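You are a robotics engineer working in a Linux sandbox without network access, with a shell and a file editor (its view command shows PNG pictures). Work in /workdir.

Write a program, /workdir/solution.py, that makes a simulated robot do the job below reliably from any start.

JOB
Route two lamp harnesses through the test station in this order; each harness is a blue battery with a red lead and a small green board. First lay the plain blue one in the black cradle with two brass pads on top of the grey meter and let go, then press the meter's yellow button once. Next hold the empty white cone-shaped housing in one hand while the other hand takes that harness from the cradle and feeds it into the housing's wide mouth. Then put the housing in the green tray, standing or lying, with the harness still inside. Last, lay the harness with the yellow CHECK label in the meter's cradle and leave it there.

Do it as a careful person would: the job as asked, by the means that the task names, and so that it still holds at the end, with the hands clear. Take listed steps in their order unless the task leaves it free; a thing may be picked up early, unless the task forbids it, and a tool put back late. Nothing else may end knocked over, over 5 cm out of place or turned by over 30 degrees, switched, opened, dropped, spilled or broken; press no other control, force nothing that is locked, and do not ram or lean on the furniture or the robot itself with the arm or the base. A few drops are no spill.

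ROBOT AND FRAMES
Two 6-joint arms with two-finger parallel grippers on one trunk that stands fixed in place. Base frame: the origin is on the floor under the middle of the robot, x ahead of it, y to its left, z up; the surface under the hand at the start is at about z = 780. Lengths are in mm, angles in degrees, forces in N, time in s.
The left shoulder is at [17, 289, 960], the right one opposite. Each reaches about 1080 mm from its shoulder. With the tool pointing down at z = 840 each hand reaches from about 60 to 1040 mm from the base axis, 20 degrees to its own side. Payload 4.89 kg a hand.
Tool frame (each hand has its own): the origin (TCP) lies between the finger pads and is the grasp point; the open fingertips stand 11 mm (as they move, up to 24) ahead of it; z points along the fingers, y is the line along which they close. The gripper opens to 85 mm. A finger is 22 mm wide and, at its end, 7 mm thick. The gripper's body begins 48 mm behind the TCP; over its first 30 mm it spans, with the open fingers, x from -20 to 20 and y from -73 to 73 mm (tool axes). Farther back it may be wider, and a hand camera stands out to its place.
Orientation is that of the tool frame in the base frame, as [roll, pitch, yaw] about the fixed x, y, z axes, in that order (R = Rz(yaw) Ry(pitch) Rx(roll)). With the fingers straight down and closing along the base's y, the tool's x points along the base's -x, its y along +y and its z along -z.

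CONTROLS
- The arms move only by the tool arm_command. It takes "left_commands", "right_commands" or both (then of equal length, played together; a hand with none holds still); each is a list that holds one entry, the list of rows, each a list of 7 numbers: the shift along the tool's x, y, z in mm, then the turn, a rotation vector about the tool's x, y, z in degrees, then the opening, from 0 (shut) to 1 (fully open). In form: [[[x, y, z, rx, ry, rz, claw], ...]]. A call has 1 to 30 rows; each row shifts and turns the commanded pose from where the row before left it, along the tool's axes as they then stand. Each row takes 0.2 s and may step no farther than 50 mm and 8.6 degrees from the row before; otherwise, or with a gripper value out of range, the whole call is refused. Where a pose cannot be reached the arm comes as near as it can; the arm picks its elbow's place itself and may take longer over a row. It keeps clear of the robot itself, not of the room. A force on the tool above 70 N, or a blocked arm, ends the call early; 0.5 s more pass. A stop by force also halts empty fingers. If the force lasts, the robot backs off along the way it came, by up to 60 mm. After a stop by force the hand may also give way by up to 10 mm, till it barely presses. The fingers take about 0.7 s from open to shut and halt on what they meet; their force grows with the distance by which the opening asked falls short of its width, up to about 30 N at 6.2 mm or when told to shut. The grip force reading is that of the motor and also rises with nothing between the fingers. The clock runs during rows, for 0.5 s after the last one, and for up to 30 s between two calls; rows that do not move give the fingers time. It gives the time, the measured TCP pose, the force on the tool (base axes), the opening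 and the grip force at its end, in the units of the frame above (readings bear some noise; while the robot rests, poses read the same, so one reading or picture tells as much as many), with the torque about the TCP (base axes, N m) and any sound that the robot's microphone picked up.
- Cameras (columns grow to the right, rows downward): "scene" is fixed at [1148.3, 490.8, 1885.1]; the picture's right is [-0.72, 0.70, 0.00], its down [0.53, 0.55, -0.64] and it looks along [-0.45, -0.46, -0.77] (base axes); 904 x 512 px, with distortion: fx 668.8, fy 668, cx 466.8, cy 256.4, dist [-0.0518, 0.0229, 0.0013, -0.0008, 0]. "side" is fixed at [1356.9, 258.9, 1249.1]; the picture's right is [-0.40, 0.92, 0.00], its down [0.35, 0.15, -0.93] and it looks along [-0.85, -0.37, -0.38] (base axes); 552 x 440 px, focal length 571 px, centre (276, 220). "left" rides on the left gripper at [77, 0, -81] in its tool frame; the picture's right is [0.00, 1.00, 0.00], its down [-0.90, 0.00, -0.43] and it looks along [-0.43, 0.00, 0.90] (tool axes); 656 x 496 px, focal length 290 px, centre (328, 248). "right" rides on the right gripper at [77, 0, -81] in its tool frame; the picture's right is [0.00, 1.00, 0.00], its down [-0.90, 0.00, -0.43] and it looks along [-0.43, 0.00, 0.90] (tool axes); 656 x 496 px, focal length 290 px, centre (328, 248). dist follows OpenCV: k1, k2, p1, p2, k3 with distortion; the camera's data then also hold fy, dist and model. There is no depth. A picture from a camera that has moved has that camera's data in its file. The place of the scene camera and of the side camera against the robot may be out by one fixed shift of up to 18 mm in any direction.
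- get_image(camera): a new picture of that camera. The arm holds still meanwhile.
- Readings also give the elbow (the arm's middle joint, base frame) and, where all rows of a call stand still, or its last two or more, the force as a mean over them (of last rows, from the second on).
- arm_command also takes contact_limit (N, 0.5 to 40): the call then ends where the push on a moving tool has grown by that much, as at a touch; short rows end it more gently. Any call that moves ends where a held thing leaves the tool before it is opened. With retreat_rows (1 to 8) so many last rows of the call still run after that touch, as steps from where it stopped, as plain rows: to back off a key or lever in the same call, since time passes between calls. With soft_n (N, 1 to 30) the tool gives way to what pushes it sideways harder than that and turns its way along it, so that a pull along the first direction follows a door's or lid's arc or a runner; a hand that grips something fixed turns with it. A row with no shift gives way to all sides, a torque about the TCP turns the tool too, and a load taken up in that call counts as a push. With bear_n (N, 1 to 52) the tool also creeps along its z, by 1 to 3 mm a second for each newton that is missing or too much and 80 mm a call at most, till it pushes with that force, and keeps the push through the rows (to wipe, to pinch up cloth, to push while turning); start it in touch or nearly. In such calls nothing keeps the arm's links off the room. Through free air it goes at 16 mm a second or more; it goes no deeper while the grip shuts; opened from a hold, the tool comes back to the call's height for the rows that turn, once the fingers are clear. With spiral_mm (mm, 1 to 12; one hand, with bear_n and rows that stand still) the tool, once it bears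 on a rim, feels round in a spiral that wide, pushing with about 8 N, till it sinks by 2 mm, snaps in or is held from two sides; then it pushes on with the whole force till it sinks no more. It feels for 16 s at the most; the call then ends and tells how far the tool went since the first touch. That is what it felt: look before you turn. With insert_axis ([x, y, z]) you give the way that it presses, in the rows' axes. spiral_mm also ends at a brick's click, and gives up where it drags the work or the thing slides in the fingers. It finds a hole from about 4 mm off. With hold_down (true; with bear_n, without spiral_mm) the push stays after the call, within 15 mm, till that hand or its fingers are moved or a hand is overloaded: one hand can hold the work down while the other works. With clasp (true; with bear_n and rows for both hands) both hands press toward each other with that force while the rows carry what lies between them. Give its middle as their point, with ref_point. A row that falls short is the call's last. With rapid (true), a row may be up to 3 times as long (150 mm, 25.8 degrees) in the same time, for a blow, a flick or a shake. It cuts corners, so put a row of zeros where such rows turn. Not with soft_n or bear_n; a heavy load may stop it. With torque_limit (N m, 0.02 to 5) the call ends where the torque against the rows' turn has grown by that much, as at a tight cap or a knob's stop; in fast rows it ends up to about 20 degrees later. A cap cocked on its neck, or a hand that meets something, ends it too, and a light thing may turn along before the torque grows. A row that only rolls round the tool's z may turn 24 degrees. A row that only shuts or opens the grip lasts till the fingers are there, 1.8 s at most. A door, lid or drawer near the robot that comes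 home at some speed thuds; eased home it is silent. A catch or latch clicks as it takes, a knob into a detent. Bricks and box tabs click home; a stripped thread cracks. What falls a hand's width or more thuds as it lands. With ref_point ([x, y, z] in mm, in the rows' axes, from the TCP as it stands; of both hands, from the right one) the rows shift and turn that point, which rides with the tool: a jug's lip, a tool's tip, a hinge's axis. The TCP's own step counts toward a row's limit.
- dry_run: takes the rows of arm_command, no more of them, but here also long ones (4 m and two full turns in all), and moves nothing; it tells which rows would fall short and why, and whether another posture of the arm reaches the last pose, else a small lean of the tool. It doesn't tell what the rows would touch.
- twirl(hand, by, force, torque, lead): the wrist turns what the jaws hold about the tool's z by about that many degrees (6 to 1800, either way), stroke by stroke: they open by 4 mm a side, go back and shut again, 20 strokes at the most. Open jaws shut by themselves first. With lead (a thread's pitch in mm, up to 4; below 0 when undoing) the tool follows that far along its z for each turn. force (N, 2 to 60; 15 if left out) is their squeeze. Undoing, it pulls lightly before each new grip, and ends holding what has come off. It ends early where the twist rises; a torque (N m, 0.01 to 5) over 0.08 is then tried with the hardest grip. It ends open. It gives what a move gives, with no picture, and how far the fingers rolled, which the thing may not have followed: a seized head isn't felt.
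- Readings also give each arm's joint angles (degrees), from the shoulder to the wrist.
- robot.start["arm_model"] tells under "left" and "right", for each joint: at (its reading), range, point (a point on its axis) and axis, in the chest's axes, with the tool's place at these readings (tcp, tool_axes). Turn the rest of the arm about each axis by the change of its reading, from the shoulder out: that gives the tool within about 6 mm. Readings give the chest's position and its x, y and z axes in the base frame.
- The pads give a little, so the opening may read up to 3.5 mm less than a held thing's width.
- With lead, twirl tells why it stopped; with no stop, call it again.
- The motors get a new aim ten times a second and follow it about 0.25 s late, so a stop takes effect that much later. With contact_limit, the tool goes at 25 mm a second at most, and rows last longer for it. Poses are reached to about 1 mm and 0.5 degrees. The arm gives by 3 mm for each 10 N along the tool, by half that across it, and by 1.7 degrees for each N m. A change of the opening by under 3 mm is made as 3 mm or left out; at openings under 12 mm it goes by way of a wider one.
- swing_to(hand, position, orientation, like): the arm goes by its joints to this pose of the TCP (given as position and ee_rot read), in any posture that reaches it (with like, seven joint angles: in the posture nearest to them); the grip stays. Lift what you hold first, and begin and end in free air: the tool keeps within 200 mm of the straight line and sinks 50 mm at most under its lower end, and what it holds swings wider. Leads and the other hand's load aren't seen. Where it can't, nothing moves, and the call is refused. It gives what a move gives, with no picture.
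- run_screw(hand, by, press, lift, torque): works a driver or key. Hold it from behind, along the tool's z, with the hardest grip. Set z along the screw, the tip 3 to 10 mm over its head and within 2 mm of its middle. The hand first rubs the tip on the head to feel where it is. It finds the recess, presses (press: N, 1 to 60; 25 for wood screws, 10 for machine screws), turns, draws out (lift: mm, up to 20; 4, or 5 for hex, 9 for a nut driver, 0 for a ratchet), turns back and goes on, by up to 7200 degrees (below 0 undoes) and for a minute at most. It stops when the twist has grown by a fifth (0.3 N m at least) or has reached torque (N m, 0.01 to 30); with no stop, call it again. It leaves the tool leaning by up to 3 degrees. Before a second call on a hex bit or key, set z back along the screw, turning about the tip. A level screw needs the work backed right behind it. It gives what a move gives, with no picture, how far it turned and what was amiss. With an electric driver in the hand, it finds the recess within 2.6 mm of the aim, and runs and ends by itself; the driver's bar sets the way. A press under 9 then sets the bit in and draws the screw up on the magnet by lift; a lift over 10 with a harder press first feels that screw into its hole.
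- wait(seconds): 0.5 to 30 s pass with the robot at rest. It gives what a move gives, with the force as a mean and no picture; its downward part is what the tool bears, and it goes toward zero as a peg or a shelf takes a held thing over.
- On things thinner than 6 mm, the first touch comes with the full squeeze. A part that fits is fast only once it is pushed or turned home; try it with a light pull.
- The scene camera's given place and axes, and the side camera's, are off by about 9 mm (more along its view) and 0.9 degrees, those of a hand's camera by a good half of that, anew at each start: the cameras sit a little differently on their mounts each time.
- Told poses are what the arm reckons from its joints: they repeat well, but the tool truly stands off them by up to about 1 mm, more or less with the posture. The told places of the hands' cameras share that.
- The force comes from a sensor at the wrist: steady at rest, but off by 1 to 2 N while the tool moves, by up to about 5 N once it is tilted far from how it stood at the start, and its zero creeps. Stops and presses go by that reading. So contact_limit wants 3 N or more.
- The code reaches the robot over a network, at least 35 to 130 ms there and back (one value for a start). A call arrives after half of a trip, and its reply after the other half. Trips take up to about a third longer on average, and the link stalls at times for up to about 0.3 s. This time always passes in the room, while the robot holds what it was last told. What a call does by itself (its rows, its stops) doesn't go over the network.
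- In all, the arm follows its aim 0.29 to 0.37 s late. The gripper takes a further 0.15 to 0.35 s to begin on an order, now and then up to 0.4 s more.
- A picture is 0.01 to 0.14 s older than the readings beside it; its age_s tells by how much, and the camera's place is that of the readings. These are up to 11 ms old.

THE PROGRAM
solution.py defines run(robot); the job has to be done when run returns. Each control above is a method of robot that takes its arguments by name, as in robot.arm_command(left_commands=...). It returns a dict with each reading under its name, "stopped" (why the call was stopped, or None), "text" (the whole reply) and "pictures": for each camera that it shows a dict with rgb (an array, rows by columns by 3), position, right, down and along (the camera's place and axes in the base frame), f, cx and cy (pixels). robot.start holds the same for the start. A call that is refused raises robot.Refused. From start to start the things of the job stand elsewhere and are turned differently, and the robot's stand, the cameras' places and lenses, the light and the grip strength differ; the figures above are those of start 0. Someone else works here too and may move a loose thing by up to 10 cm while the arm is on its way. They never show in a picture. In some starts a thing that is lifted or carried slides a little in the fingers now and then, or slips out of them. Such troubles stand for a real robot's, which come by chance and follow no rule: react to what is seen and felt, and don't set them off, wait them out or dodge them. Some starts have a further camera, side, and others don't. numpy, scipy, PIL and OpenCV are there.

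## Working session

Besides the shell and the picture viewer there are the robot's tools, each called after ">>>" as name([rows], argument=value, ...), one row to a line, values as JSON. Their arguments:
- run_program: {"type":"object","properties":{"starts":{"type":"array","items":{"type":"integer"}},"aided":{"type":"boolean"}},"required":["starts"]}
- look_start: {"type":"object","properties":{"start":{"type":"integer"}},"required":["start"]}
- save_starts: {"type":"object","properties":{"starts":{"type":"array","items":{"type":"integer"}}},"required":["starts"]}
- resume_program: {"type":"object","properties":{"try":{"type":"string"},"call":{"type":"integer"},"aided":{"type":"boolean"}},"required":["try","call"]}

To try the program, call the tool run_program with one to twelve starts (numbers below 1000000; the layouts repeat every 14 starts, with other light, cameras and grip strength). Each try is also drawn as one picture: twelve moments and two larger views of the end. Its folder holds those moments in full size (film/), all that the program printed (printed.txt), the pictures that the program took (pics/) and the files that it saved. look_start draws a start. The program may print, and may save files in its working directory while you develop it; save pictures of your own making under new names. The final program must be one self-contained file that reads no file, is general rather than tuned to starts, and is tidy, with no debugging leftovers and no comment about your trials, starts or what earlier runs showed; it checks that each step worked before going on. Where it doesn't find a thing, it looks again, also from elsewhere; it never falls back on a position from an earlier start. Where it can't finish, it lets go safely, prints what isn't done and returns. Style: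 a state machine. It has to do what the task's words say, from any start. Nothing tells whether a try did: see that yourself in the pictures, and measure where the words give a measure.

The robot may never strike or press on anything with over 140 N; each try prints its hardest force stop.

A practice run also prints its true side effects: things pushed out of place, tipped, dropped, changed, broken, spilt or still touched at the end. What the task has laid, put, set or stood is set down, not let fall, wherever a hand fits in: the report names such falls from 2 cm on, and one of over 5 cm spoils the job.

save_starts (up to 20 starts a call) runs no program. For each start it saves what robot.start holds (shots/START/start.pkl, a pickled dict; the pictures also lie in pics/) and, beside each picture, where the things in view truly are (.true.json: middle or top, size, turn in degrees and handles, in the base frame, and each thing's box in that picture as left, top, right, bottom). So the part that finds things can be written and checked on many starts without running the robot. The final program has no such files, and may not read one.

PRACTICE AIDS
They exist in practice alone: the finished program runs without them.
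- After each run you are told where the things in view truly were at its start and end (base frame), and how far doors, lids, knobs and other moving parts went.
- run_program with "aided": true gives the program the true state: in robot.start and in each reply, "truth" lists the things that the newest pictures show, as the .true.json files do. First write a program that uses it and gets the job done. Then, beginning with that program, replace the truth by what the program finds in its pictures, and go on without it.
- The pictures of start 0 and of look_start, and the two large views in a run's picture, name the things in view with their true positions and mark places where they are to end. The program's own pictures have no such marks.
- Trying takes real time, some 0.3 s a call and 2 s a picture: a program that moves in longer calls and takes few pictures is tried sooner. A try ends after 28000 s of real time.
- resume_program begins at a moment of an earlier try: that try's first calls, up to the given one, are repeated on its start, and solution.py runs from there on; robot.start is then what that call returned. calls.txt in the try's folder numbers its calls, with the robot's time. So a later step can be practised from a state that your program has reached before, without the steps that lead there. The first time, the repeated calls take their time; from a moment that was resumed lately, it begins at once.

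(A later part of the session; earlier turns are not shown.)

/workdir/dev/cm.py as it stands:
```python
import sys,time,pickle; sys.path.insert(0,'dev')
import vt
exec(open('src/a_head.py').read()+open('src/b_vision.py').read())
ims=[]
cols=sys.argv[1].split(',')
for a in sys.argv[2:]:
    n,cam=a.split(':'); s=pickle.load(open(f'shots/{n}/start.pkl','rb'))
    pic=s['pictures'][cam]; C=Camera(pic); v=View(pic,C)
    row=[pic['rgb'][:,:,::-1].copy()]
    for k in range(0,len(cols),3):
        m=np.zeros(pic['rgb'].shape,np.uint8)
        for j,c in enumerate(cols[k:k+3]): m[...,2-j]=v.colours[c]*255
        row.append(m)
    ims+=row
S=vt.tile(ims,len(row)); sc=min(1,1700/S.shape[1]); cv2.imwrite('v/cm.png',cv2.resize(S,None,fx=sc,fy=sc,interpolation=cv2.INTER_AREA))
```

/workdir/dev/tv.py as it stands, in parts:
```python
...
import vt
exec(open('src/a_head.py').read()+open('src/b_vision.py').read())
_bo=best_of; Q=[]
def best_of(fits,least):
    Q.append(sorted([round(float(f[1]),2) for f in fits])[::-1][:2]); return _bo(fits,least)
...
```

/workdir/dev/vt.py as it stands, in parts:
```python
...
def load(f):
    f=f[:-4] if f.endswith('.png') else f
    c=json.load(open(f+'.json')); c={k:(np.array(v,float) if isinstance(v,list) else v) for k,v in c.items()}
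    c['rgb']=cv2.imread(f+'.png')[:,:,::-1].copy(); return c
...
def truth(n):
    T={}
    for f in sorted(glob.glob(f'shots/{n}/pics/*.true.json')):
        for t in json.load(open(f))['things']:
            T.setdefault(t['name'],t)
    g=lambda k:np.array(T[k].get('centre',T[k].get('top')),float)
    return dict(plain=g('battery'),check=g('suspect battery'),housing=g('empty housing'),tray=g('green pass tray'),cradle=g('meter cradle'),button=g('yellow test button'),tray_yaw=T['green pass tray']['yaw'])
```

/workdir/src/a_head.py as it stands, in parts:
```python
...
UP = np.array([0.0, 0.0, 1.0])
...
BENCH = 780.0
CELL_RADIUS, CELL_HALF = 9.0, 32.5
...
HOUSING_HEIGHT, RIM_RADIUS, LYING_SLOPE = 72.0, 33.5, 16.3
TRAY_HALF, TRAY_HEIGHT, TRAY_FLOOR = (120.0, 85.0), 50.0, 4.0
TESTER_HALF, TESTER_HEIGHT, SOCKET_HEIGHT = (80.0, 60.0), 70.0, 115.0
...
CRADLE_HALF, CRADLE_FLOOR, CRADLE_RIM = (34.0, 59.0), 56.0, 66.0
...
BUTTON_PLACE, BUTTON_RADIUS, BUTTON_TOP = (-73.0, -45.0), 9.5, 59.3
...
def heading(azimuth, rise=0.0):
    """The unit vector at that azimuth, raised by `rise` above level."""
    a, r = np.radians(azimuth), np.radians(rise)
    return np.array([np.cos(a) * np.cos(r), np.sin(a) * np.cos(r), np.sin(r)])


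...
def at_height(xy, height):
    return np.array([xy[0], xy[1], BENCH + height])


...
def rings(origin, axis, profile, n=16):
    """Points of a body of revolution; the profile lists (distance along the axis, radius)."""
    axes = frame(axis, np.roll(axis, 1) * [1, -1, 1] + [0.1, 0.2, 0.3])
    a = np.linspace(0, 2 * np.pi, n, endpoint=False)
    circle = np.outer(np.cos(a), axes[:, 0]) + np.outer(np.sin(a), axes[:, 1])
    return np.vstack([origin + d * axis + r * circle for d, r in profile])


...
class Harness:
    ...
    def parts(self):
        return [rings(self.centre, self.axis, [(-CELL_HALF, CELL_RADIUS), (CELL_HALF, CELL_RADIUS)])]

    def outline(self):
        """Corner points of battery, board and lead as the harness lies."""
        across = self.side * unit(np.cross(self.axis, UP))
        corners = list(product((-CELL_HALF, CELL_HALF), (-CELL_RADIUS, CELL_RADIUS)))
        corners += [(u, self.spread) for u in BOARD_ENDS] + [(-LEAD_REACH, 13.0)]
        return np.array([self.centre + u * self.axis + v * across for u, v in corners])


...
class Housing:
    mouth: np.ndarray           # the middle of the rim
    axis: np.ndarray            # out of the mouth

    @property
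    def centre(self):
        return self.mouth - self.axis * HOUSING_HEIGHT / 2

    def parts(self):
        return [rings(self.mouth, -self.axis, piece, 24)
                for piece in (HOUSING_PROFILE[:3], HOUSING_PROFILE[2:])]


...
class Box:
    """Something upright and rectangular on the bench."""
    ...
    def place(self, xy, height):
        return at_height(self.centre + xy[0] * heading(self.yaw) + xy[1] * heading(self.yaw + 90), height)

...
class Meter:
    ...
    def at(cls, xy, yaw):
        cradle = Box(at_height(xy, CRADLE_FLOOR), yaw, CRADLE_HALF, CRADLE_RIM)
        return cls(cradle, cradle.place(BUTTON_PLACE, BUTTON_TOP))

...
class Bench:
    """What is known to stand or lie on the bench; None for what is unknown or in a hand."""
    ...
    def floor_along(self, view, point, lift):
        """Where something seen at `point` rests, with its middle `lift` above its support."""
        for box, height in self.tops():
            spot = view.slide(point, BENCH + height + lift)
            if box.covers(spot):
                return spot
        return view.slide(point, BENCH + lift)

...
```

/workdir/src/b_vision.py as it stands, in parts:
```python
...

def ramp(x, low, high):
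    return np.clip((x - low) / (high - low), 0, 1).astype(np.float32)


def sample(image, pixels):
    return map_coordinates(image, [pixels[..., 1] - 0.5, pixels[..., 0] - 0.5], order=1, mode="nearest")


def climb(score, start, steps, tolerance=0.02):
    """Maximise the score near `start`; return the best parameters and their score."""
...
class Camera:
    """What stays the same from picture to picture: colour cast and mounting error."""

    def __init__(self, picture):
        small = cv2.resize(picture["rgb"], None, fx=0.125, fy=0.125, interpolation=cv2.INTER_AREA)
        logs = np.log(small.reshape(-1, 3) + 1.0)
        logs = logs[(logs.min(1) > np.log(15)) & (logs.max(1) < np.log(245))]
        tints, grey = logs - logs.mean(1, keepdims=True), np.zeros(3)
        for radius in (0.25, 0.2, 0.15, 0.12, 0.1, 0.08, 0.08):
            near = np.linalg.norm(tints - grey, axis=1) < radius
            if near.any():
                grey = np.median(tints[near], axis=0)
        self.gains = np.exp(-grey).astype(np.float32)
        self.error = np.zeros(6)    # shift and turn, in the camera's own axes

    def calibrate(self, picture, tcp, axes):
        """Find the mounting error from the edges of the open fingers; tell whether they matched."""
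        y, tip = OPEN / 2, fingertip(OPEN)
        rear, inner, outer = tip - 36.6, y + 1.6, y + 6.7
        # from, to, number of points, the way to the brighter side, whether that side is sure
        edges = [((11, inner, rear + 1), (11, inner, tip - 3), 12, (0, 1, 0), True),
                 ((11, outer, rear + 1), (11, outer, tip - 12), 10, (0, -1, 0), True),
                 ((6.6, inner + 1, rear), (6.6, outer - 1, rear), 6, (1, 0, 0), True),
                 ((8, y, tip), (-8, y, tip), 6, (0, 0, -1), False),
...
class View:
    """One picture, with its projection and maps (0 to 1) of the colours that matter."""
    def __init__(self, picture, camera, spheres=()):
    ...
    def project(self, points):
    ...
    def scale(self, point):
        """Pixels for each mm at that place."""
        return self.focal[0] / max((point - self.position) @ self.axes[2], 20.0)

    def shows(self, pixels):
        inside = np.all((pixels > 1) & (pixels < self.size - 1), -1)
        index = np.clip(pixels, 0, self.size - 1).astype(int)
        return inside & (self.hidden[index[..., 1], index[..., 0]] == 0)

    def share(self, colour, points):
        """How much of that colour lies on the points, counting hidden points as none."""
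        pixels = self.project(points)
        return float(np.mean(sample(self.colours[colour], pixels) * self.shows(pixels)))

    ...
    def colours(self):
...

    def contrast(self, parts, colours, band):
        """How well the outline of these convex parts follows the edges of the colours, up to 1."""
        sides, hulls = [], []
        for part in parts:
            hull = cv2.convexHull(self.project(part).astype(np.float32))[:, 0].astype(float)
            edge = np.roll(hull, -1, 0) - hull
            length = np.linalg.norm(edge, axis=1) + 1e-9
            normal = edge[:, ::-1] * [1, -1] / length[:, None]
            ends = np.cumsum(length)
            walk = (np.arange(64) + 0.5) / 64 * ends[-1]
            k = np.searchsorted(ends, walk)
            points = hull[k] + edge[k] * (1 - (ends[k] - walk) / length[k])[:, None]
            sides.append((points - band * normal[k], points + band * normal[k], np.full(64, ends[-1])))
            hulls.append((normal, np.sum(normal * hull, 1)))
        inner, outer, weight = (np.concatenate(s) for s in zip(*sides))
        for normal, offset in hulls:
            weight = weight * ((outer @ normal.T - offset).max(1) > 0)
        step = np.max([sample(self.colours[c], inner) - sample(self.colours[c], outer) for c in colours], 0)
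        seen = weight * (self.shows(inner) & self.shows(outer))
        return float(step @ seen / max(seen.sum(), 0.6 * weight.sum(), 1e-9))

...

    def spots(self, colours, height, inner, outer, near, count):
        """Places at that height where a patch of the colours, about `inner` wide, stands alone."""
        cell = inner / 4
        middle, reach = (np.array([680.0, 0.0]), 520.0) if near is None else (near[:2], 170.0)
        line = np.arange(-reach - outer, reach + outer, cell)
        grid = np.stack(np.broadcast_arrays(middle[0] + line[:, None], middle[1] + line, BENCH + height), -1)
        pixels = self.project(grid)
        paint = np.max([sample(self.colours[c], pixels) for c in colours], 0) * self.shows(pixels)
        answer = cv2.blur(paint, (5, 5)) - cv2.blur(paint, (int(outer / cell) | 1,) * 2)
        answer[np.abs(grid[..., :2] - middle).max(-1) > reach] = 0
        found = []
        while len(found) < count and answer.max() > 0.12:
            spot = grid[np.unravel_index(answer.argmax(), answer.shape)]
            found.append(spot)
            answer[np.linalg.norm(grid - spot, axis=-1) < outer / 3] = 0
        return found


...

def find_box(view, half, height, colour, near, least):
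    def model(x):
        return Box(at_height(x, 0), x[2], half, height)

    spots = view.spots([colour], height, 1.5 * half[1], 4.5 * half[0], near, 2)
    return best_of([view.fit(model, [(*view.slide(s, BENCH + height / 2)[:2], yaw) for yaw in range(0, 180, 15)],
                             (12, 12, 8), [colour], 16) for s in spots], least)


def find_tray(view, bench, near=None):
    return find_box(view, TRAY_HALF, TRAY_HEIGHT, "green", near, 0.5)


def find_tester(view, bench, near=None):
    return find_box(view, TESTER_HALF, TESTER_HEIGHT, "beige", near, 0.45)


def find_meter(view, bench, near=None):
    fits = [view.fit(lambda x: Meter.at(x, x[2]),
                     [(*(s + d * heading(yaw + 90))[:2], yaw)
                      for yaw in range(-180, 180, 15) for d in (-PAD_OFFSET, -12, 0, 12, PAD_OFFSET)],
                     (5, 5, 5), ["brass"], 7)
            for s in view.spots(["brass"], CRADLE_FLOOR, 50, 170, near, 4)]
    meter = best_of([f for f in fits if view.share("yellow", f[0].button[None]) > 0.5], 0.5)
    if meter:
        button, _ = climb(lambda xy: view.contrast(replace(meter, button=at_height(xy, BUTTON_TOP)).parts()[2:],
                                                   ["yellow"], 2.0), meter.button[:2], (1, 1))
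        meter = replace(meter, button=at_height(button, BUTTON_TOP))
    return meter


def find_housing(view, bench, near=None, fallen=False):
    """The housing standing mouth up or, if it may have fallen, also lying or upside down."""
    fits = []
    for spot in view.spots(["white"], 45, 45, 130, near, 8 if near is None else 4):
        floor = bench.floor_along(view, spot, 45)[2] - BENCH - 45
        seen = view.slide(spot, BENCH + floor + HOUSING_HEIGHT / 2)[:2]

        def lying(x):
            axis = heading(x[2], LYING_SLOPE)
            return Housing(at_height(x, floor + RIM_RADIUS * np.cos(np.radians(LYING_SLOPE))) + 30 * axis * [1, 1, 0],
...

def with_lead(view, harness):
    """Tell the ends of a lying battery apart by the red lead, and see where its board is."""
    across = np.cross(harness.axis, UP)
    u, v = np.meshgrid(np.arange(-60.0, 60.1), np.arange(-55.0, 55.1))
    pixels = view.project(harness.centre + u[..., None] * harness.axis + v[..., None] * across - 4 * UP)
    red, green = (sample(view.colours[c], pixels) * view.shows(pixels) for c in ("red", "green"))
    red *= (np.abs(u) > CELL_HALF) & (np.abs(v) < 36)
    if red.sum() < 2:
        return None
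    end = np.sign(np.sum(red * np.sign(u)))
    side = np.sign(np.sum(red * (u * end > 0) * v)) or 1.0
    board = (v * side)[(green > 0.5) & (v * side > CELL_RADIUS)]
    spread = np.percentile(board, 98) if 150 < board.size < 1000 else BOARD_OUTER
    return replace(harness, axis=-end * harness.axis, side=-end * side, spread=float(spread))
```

View /workdir/v/cm.png

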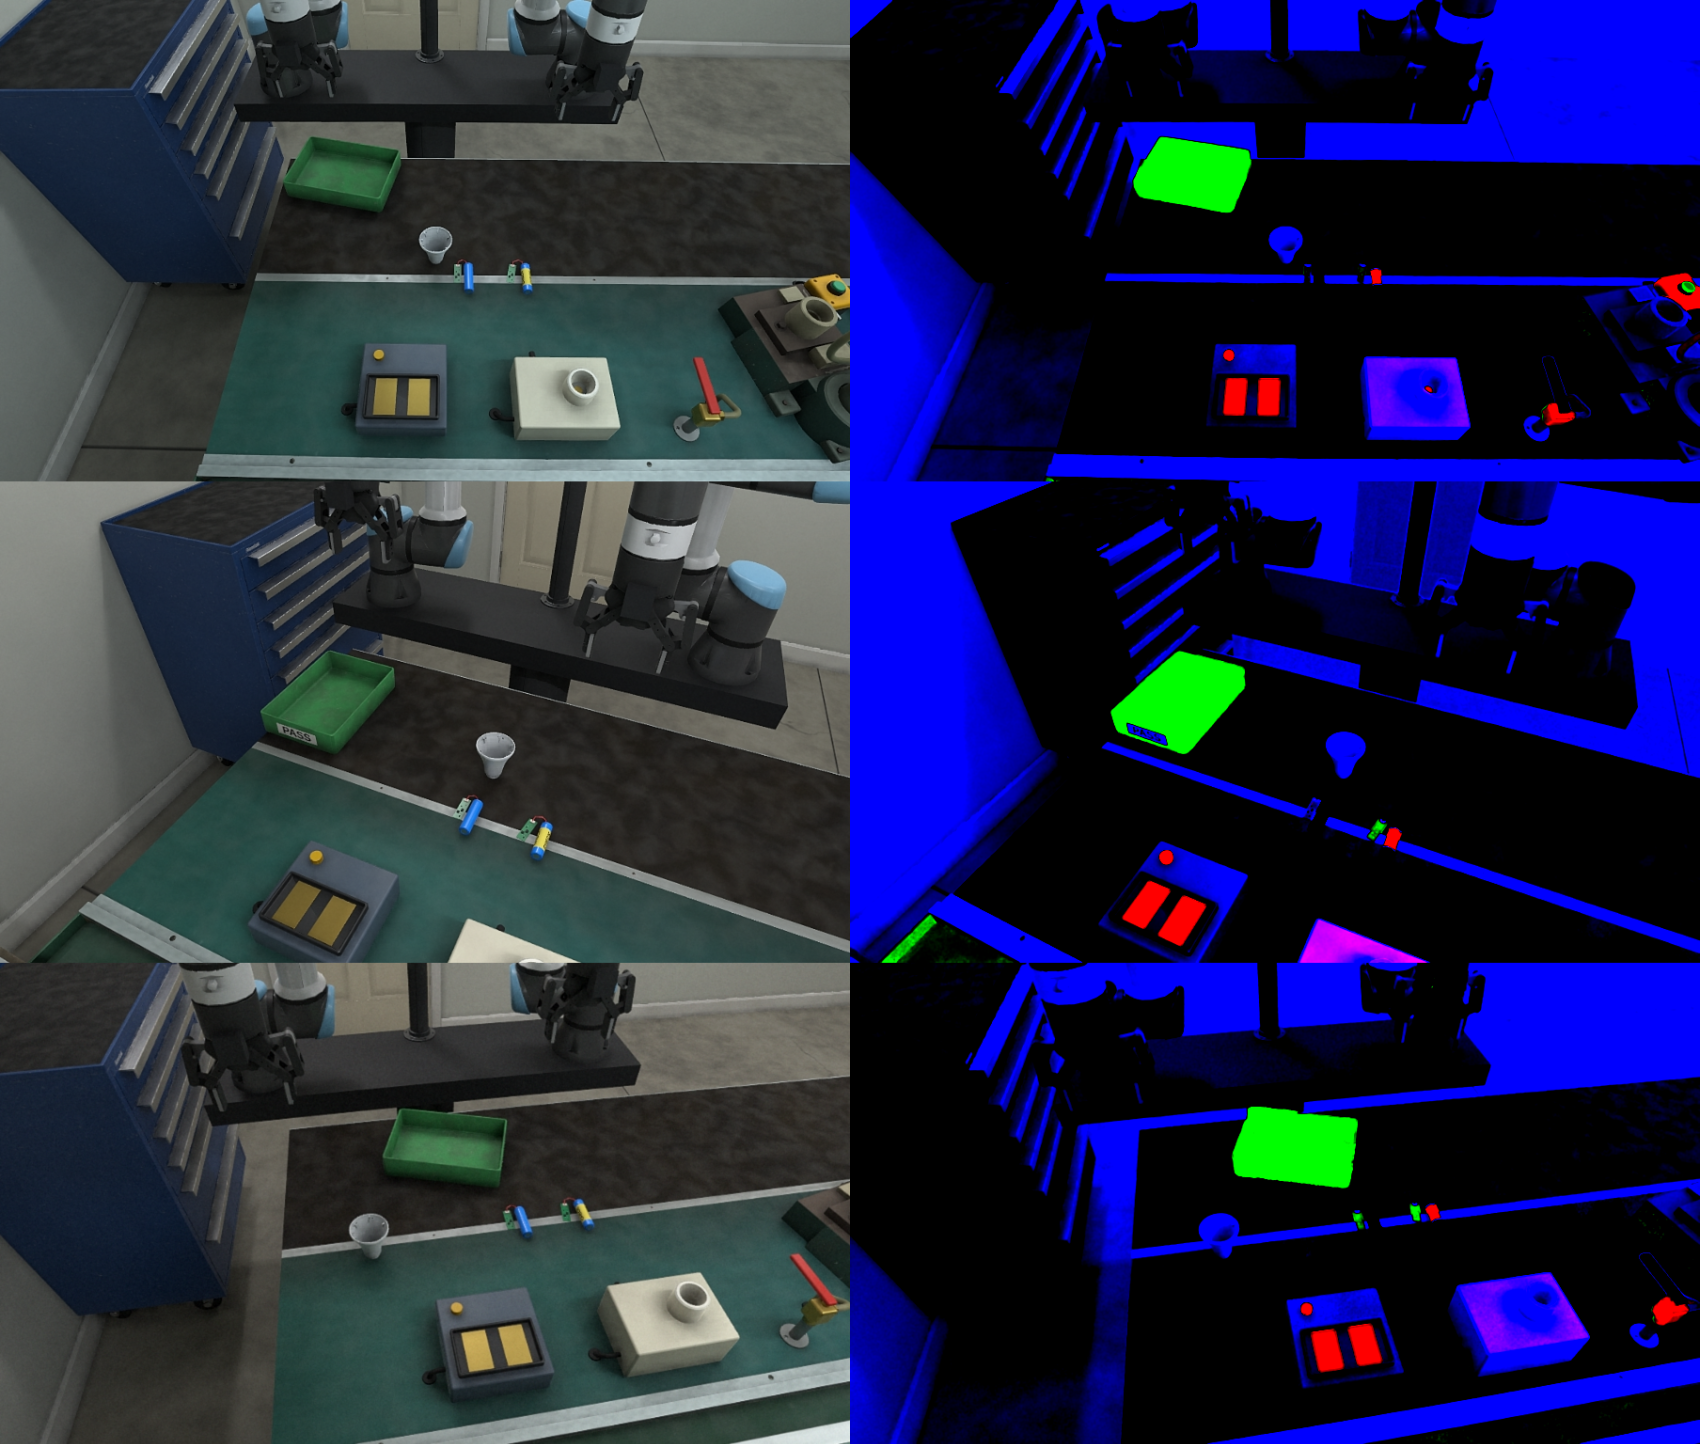

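```bash
cd /workdir; python - <<'E'
s=open('src/b_vision.py').read()
a=s.index('    def contrast(self'); b=s.index('    def spots(self')
new='''    def outline(self, parts, band):
        """Pairs of pixels just inside and outside the outline of these convex parts, and their weights."""
        sides, hulls = [], []
        for part in parts:
            hull = cv2.convexHull(self.project(part).astype(np.float32))[:, 0].astype(float)
            edge = np.roll(hull, -1, 0) - hull
            length = np.linalg.norm(edge, axis=1) + 1e-9
            normal = edge[:, ::-1] * [1, -1] / length[:, None]
            ends = np.cumsum(length)
            walk = (np.arange(48) + 0.5) / 48 * ends[-1]
            k = np.searchsorted(ends, walk)
            points = hull[k] + edge[k] * (1 - (ends[k] - walk) / length[k])[:, None]
            sides.append((points - band * normal[k], points + band * normal[k], np.full(48, ends[-1])))
            hulls.append((normal, np.sum(normal * hull, 1)))
        inner, outer, weight = (np.concatenate(s) for s in zip(*sides))
        for normal, offset in hulls:
            weight = weight * ((outer @ normal.T - offset).max(1) > 0)
        return inner, outer, weight / max(weight.sum(), 1e-9)

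    def contrast(self, parts, colours, band, shifts=np.zeros(2)):
        """How well the outline of the parts, shifted by so many pixels, follows the edges of the colours."""
        inner, outer, weight = self.outline(parts, band)
        inner, outer = inner + shifts[..., None, :], outer + shifts[..., None, :]
        step = np.max([sample(self.colours[c], inner) - sample(self.colours[c], outer) for c in colours], 0)
        seen = weight * (self.shows(inner) & self.shows(outer))
        return np.sum(step * seen, -1) / np.maximum(seen.sum(-1), 0.6)

    def fit(self, model, spot, yaws, reach, colours):
        """Fit model(x, y, yaw) to the picture within `reach` of the spot; return it and its quality, up to 1."""
        stride, centre = reach / 5, model(*spot[:2], 0).centre
        band = max(stride * self.scale(centre), 1.5)
        line = np.linspace(-reach, reach, 11)
        offsets = np.array([(x, y, 0) for x, y in product(line, line)])
        shifts = self.project(centre + offsets) - self.project(centre)
        scores = np.array([self.contrast(model(*spot[:2], yaw).parts(), colours, band, shifts) for yaw in yaws])
        k, n = np.unravel_index(scores.argmax(), scores.shape)
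        best, quality = np.array([*(spot + offsets[n])[:2], yaws[k]]), scores[k, n]
        for band, step in ((band, 1 / 2), (max(band / 3, 1.5), 1 / 6)):
            if quality > 0.3:
                best, quality = climb(lambda x: self.contrast(model(*x).parts(), colours, band),
                                      best, np.array([stride, stride, 10]) * step, 0.1)
        return model(*best), float(quality)

'''
s=s[:a]+new+s[b:]
a=s.index('def find_box'); b=s.index('def with_lead')
new='''def find_box(view, half, height, colour, near, least):
    return best_of([view.fit(lambda x, y, yaw: Box(at_height((x, y), 0), yaw, half, height),
                             spot, range(0, 180, 10), 0.75 * half[0], [colour])
                    for spot in view.spots([colour], height / 2, 2 * half[1], 4.5 * half[0], near, 4)], least)


def find_tray(view, bench, near=None):
    return find_box(view, TRAY_HALF, TRAY_HEIGHT, "green", near, 0.6)


def find_tester(view, bench, near=None):
    return find_box(view, TESTER_HALF, TESTER_HEIGHT, "beige", near, 0.5)


def find_meter(view, bench, near=None):
    fits = [view.fit(lambda x, y, yaw: Meter.at((x, y), yaw), spot, range(-180, 180, 10), 30, ["brass"])
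            for spot in view.spots(["brass"], CRADLE_FLOOR, 80, 200, near, 5)]
    meter = best_of([f for f in fits if view.share("yellow", f[0].button[None]) > 0.5], 0.5)
    if meter:
        button, _ = climb(lambda xy: view.contrast(replace(meter, button=at_height(xy, BUTTON_TOP)).parts()[2:],
                                                   ["yellow"], 2.0), meter.button[:2], (1, 1))
        meter = replace(meter, button=at_height(button, BUTTON_TOP))
    return meter


def find_housing(view, bench, near=None, fallen=False):
    """The housing standing mouth up or, if it may have fallen, also lying or upside down."""
    fits = []
    for spot in view.spots(["white"], 45, 45, 130, near, 30 if near is None else 6):
        spot = bench.floor_along(view, spot, 45)
        floor = spot[2] - BENCH - 45
        poses = [(lambda x, y, yaw: Housing(at_height((x, y), floor + HOUSING_HEIGHT), UP), [0])]
        if fallen:
            poses += [(lambda x, y, yaw: Housing(at_height((x, y), floor), -UP), [0]),
                      (lambda x, y, yaw: Housing.lying((x, y), yaw, floor), range(0, 360, 15))]
        fits += [view.fit(model, spot, yaws, 28, ["white"]) for model, yaws in poses]
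    return best_of(fits, 0.45)


def find_harness(view, bench, near=None, labelled=False):
    fits = []
    for spot in view.spots(["blue"], CELL_RADIUS, 14, 75, near, 8):
        spot = bench.floor_along(view, spot, CELL_RADIUS)
        harness, quality = view.fit(lambda x, y, yaw: Harness(np.array([x, y, spot[2]]), heading(yaw)),
                                    spot, range(0, 180, 12), 27, ["blue", "yellow"])
        ends, waist = ([harness.centre + d * harness.axis for d in stations]
                       for stations in ((-27, -25, 25, 27), range(-14, 15, 2)))
        if (view.share("blue", np.array(ends)) > 0.4
                and view.share("yellow" if labelled else "blue", np.array(waist)) > 0.4):
            fits.append((harness, quality))
    harness = best_of(fits, 0.45)
    return harness and with_lead(view, replace(harness, labelled=labelled))


'''
s=s[:a]+new+s[b:]
open('src/b_vision.py','w').write(s)
s=open('src/a_head.py').read()
s=s.replace('''    axis: np.ndarray            # out of the mouth

''','''    axis: np.ndarray            # out of the mouth

    @classmethod
    def lying(cls, xy, yaw, floor):
        """The housing on its side, with its middle over xy and its mouth toward the yaw."""
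        axis = heading(yaw, LYING_SLOPE)
        rim = at_height(xy, floor + RIM_RADIUS * np.cos(np.radians(LYING_SLOPE)))
        return cls(rim + axis * [1, 1, 0] * HOUSING_HEIGHT / 2, axis)

''')
open('src/a_head.py','w').write(s)
E
python dev/tv.py 0 1 2 3 4 5 6 7 8 9 17
```

```text
0 sc me 11[.91] te 12[.74 .38] tr 15[.94] ho 14[.9 .35] pl 13[.86 .86] ch 13[.77 .77] 2.1s
0 le me --[] te 3[.72 .72] tr 2[1.0] ho 4[.78 .78] pl 4[.62 .62] ch 3[.76 .76] 1.6s
0 ri me --[] te --[.43] tr --[.45] ho 0[.63 .3] pl 2[.76 .76] ch 2[.81 .81] 1.6s
1 sc me 24[.78] te 26[.89 .45] tr 25[1.0] ho 25[.85 .35] pl 26[.79 .79] ch 26[.79 .79] 1.9s
1 le me --[] te 2[.74 .33] tr --[] ho 2[.64 .64] pl --[] ch --[] 1.7s
1 ri me 7[.55] te --[.35] tr 4[1.0] ho 2[.57 .29] pl --[.45] ch 5[.69 .69] 1.9s
2 sc me 18[.8] te --[.4] tr 30[.95 .95] ho 23[.76 .33] pl 23[.89 .89] ch 22[.81 .81] 2.0s
2 le me --[] te 9[.55 .4] tr 6[1.0] ho --[.37] pl 9[.67 .67] ch 8[.74 .74] 2.1s
2 ri me --[] te --[.39] tr 8[.74] ho 3[.62 .32] pl 2[.8 .8] ch --[] 1.2s
3 sc me 9[.85] te --[.4] tr 9[.97] ho 9[.86 .86] pl 8[.85 .85] ch 8[.81 .81] 2.1s
3 le me --[] te 5[.73 .73] tr --[] ho 3[.65 .3] pl --[] ch 4[.66 .66] 1.4s
3 ri me 7[.65] te --[.36] tr 4[1.0 .22] ho 3[.78 .37] pl 4[.76 .76] ch 4[.73 .73] 1.9s
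4 sc me 20[.92] te --[.39] tr 18[1.0] ho --[.3] pl 17[.72 .72] ch 15[.6 .6] 2.6s
4 le me --[] te 4[.72 .45] tr --[.35] ho 6[.69 .69] pl --[] ch 2[.67 .67] 1.7s
4 ri me --[] te --[.43] tr 2[1.0] ho 1[.86 .86] pl 1[.59 .59] ch --[] 1.3s
5 sc me 15[.72] te 20[.72 .43] tr 23[.93 .52] ho 20[.71 .29] pl 22[.78 .78] ch 22[.75 .74] 2.1s
5 le me --[] te 6[.69 .35] tr --[.56] ho 2[.5 .5] pl --[] ch 1[.66 .66] 1.5s
5 ri me 5[.74] te --[.38] tr 3[1.0 1.0] ho 5[.72 .72] pl 3[.69 .68] ch 3[.78 .78] 2.0s
6 sc me 11[.74] te 16[.69 .3] tr 17[1.0 1.0] ho 10[.69 .3] pl 15[.93 .93] ch 16[.8 .8] 2.1s
6 le me --[] te 10[.72 .4] tr 7[.88 .48] ho 4[.94 .94] pl 5[.68 .68] ch 4[.76 .76] 1.8s
6 ri me 3[.66] te --[.41] tr 2[.86] ho --[.28] pl 4[.59 .59] ch 4[.67 .67] 1.7s
7 sc me 29[.8] te BAD39[.79 .37] tr BAD41[.97] ho 33[.54 .4] pl BAD35[.77 .77] ch BAD39[.71 .71] 1.8s
7 le me --[] te 8[.68 .31] tr 3[1.0 .25] ho 3[.89 .89] pl --[] ch 2[.7 .7] 1.5s
7 ri me --[.43] te --[.36] tr --[.31] ho 3[.58 .58] pl 2[.83 .83] ch --[] 1.5s
8 sc me 6[.94] te --[.32] tr 12[1.0] ho 11[.75 .75] pl 7[.74 .69] ch 5[.65 .64] 1.8s
8 le me --[] te 3[.63 .22] tr --[.52] ho 12[.67 .67] pl --[] ch 3[.65 .64] 1.5s
8 ri me --[.37] te --[.45] tr 3[1.0 .22] ho 5[.66 .32] pl 4[.56 .54] ch 4[.7 .7] 2.4s
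9 sc me 11[.84] te 25[.67 .34] tr 17[.89] ho --[.42] pl 18[.83 .83] ch 21[.75 .75] 2.2s
9 le me --[] te 2[.65 .41] tr 3[.76] ho 5[.97 .3] pl --[] ch 2[.77 .77] 1.4s
9 ri me 2[.68] te --[.38] tr 1[1.0 .22] ho 4[.86 .3] pl 3[.76 .76] ch 3[.78 .78] 1.7s
17 sc me 19[.86] te 22[.87 .41] tr 27[.9] ho 27[.73 .73] pl 25[.84 .84] ch 24[.76 .76] 2.1s
17 le me --[] te 8[.74 .49] tr --[.45] ho 1[.8 .35] pl 1[.63] ch 2[.74 .74] 1.5s
17 ri me --[] te --[.36] tr 2[.98] ho 2[.58 .29] pl 1[.65 .65] ch --[] 1.3s
```

```bash
cd /workdir; python dev/cm.py brass,green,white 4:scene 9:scene; cp v/cm.png v/cm1.png;  python dev/cm.py red,green,blue,white 1:left 3:left 1:right 7:left
```

```text
(no output)
```

View /workdir/v/cm1.png

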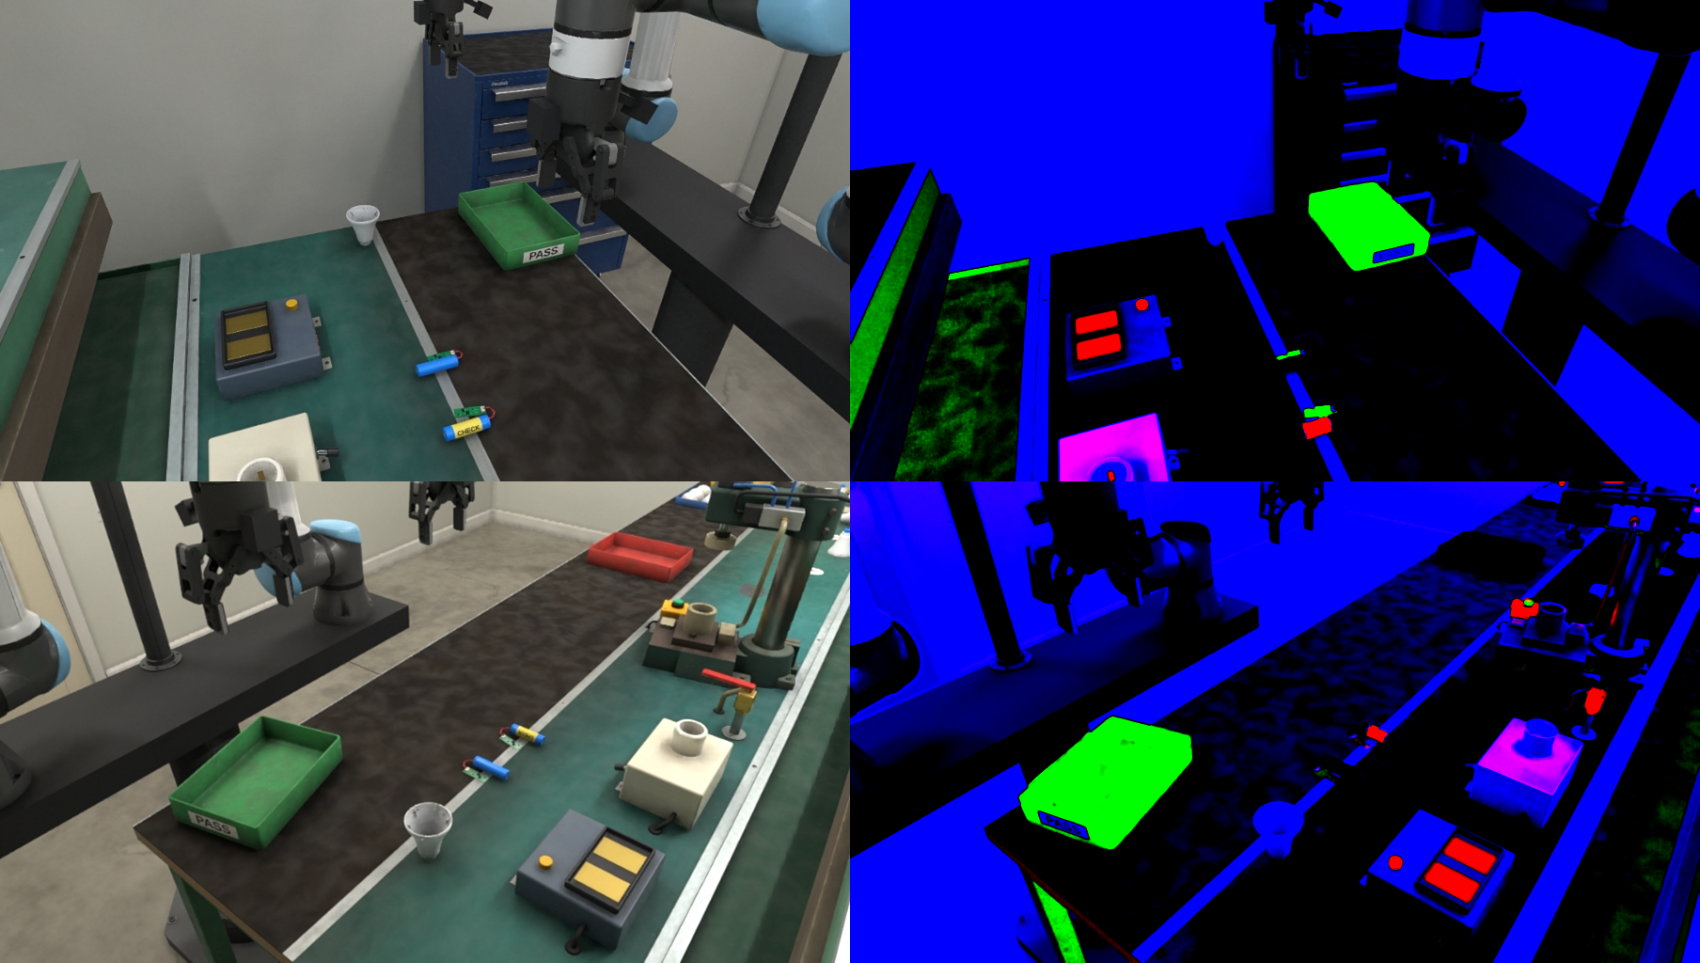

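View /workdir/v/cm.png

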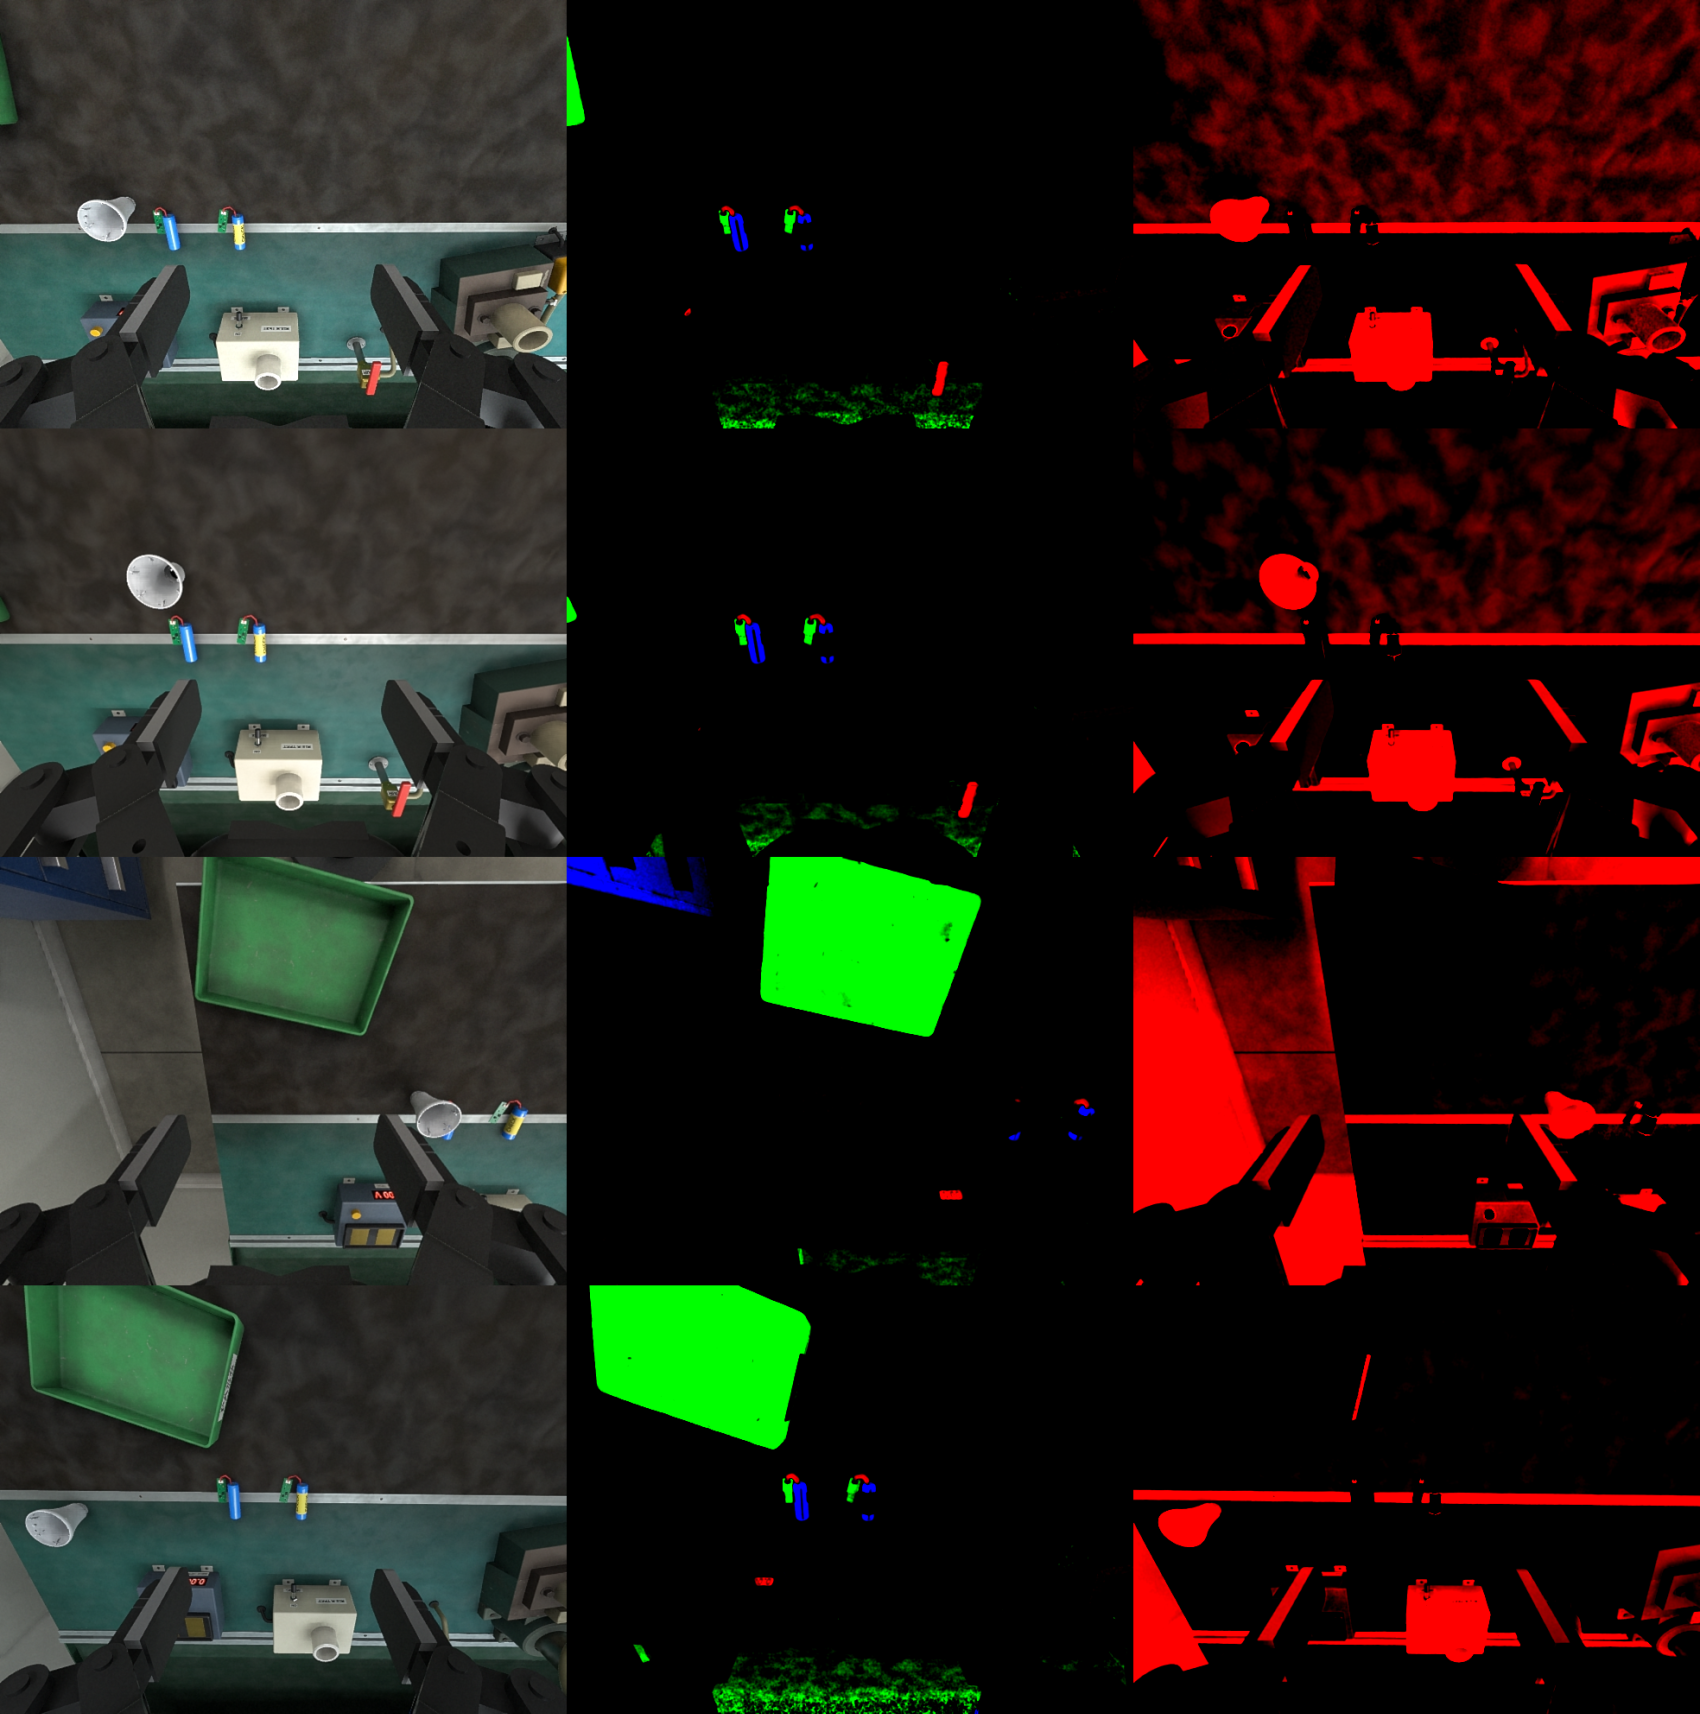

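```bash
cd /workdir; python - <<'E'
s=open('src/b_vision.py').read()
a=s.index('    def __init__(self, picture):'); b=s.index('    def calibrate')
new='''    def __init__(self, picture):
        self.error = np.zeros(6)    # shift and turn, in the camera's own axes
        self.gains = np.ones(3, np.float32)
        view = View(picture, self)
        pixels = view.project(np.array([at_height(xy, 0) for xy in product(range(340, 620, 7), range(-280, 400, 7))]))
        pixels = pixels[view.shows(pixels)].astype(int)
        if len(pixels) > 100:       # the dark mat in front of the robot serves as a grey card
            logs = np.log(cv2.blur(picture["rgb"], (5, 5))[pixels[:, 1], pixels[:, 0]] + 1.0)
            tints, grey = logs - logs.mean(1, keepdims=True), np.zeros(3)
            for radius in (0.3, 0.2, 0.15, 0.1):
                distance = np.linalg.norm(tints - grey, axis=1)
                near = distance <= max(radius, np.percentile(distance, 10))
                grey = np.median(tints[near], axis=0)
            self.gains = (MAT_LEVEL / np.exp(grey + np.median(logs[near].mean(1)))).astype(np.float32)

'''
s=s[:a]+new+s[b:]
s=s.replace('''def ramp(x, low, high):''','''MAT_LEVEL = 42.0


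def ramp(x, low, high):''')
open('src/b_vision.py','w').write(s)
E
cat > dev/cs.py <<'E'
import sys,time,pickle; sys.path.insert(0,'dev')
import vt
exec(open('src/a_head.py').read()+open('src/b_vision.py').read())
D={}
for n in range(0,54):
    s=pickle.load(open(f'shots/{n}/start.pkl','rb')); T=vt.truth(n)
    for cam in('scene','left','right'):
        pic=s['pictures'][cam]; C=Camera(pic)
        v=View(pic,C); b=Bench()
        rgb=cv2.GaussianBlur(pic['rgb'].astype(np.float32),(0,0),.7)*C.gains
        def add(k,P):
            px=v.project(np.array(P,float)); px=px[v.shows(px)].astype(int)
            if len(px): 
                c=np.median(rgb[px[:,1],px[:,0]],0); D.setdefault((k,cam=='scene'),[]).append([np.log((c[0]+4)/(c[1]+4)),np.log((c[2]+4)/(c[1]+4)),c[1]])
        D.setdefault(('gain',cam=='scene'),[]).append([np.log(C.gains[0]/C.gains[1]),np.log(C.gains[2]/C.gains[1]),100*C.gains[1]])
        for k,f in dict(meter=find_meter,tester=find_tester,tray=find_tray,housing=find_housing,plain=find_harness,check=lambda v,b:find_harness(v,b,labelled=True)).items():
            if n%3: continue
            th=f(v,b)
            if th is None: continue
            if k=='meter': add('pad',[th.cradle.place((x,y),56) for x in(-15,0,15) for y in(-29,29)]); add('button',[th.button]); add('meter',[th.cradle.place((-70,y),52) for y in (0,20,40)])
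            if k=='tester': add('tester',[th.place((x,y),70) for x in(-60,60) for y in(-40,0,40)])
            if k=='tray': add('tray',[th.place((x,y),4) for x in(-60,0,60) for y in(-40,0,40)])
            if k=='housing': add('housing',rings(th.mouth,-UP,[(0,20),(0,10)]))
            if k=='plain': add('blue',[th.centre+[x,y,0] for x in(-20,0,20) for y in(-5,0,5)])
            if k=='check': add('label',[th.centre+[x,y,0] for x in(-12,0,12) for y in(-5,0,5)])
        add('bench',[T['cradle']+[x,y,-56] for x in(-190,-170) for y in range(-100,300,40)])
for k in sorted(D):
    a=np.array(D[k]); print(k,len(a),*[np.round(np.percentile(a[:,i],[0,10,50,90,100]),2 if i<2 else 0).tolist() for i in range(3)])
E
python dev/cs.py
```

```text
('bench', False) 108 [-0.59, -0.56, -0.46, -0.38, -0.33] [-0.0, 0.01, 0.03, 0.05, 0.07] [80.0, 82.0, 91.0, 106.0, 115.0]
('bench', True) 54 [-0.62, -0.57, -0.5, -0.44, -0.4] [0.01, 0.02, 0.03, 0.04, 0.05] [80.0, 83.0, 91.0, 98.0, 103.0]
('blue', False) 24 [-1.69, -1.58, -1.28, -0.78, -0.59] [0.45, 0.55, 0.71, 0.76, 0.76] [89.0, 100.0, 112.0, 146.0, 153.0]
('blue', True) 17 [-1.57, -1.26, -1.01, -0.61, -0.53] [0.49, 0.57, 0.67, 0.72, 0.74] [95.0, 99.0, 142.0, 154.0, 158.0]
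('button', False) 14 [0.12, 0.13, 0.16, 0.17, 0.18] [-1.54, -1.38, -1.05, -0.76, -0.61] [118.0, 162.0, 171.0, 179.0, 194.0]
('button', True) 18 [0.14, 0.14, 0.16, 0.17, 0.18] [-1.68, -1.5, -0.91, -0.78, -0.64] [166.0, 168.0, 175.0, 183.0, 185.0]
('gain', False) 108 [-0.12, -0.1, -0.06, -0.03, 0.05] [0.04, 0.07, 0.1, 0.13, 0.15] [71.0, 83.0, 96.0, 119.0, 140.0]
('gain', True) 54 [-0.29, -0.1, -0.06, -0.03, 0.05] [0.01, 0.07, 0.1, 0.14, 0.23] [86.0, 99.0, 112.0, 122.0, 148.0]
('housing', False) 32 [-0.09, -0.09, -0.08, -0.06, -0.06] [0.07, 0.09, 0.11, 0.11, 0.12] [100.0, 111.0, 127.0, 152.0, 158.0]
('housing', True) 16 [-0.11, -0.11, -0.09, -0.09, -0.09] [0.09, 0.1, 0.11, 0.12, 0.12] [106.0, 108.0, 132.0, 161.0, 185.0]
('label', False) 33 [-0.06, -0.05, -0.01, 0.01, 0.03] [-0.75, -0.72, -0.66, -0.54, -0.38] [108.0, 127.0, 174.0, 214.0, 224.0]
('label', True) 18 [-0.37, -0.21, -0.02, 0.01, 0.02] [-0.78, -0.76, -0.62, -0.48, -0.44] [119.0, 130.0, 193.0, 225.0, 229.0]
('meter', False) 14 [-0.22, -0.22, -0.18, -0.09, -0.06] [0.03, 0.1, 0.2, 0.22, 0.24] [22.0, 44.0, 103.0, 112.0, 137.0]
('meter', True) 18 [-0.22, -0.2, -0.17, -0.15, -0.14] [0.18, 0.19, 0.2, 0.22, 0.23] [94.0, 96.0, 107.0, 113.0, 116.0]
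('pad', False) 14 [0.04, 0.06, 0.07, 0.08, 0.1] [-0.62, -0.61, -0.58, -0.55, -0.52] [77.0, 79.0, 129.0, 143.0, 190.0]
('pad', True) 18 [0.03, 0.06, 0.09, 0.1, 0.11] [-0.66, -0.63, -0.56, -0.51, -0.45] [87.0, 100.0, 172.0, 211.0, 237.0]
('tester', False) 18 [-0.09, -0.08, -0.06, -0.05, -0.03] [-0.02, -0.01, 0.01, 0.03, 0.09] [183.0, 204.0, 214.0, 244.0, 257.0]
('tester', True) 14 [-0.11, -0.08, -0.05, -0.04, -0.04] [-0.02, -0.01, -0.0, 0.01, 0.02] [156.0, 169.0, 224.0, 236.0, 240.0]
('tray', False) 26 [-0.79, -0.78, -0.71, -0.66, -0.65] [-0.44, -0.44, -0.39, -0.35, -0.32] [114.0, 116.0, 126.0, 141.0, 155.0]
('tray', True) 18 [-0.8, -0.76, -0.67, -0.63, -0.59] [-0.45, -0.42, -0.37, -0.34, -0.33] [107.0, 117.0, 127.0, 136.0, 138.0]
```

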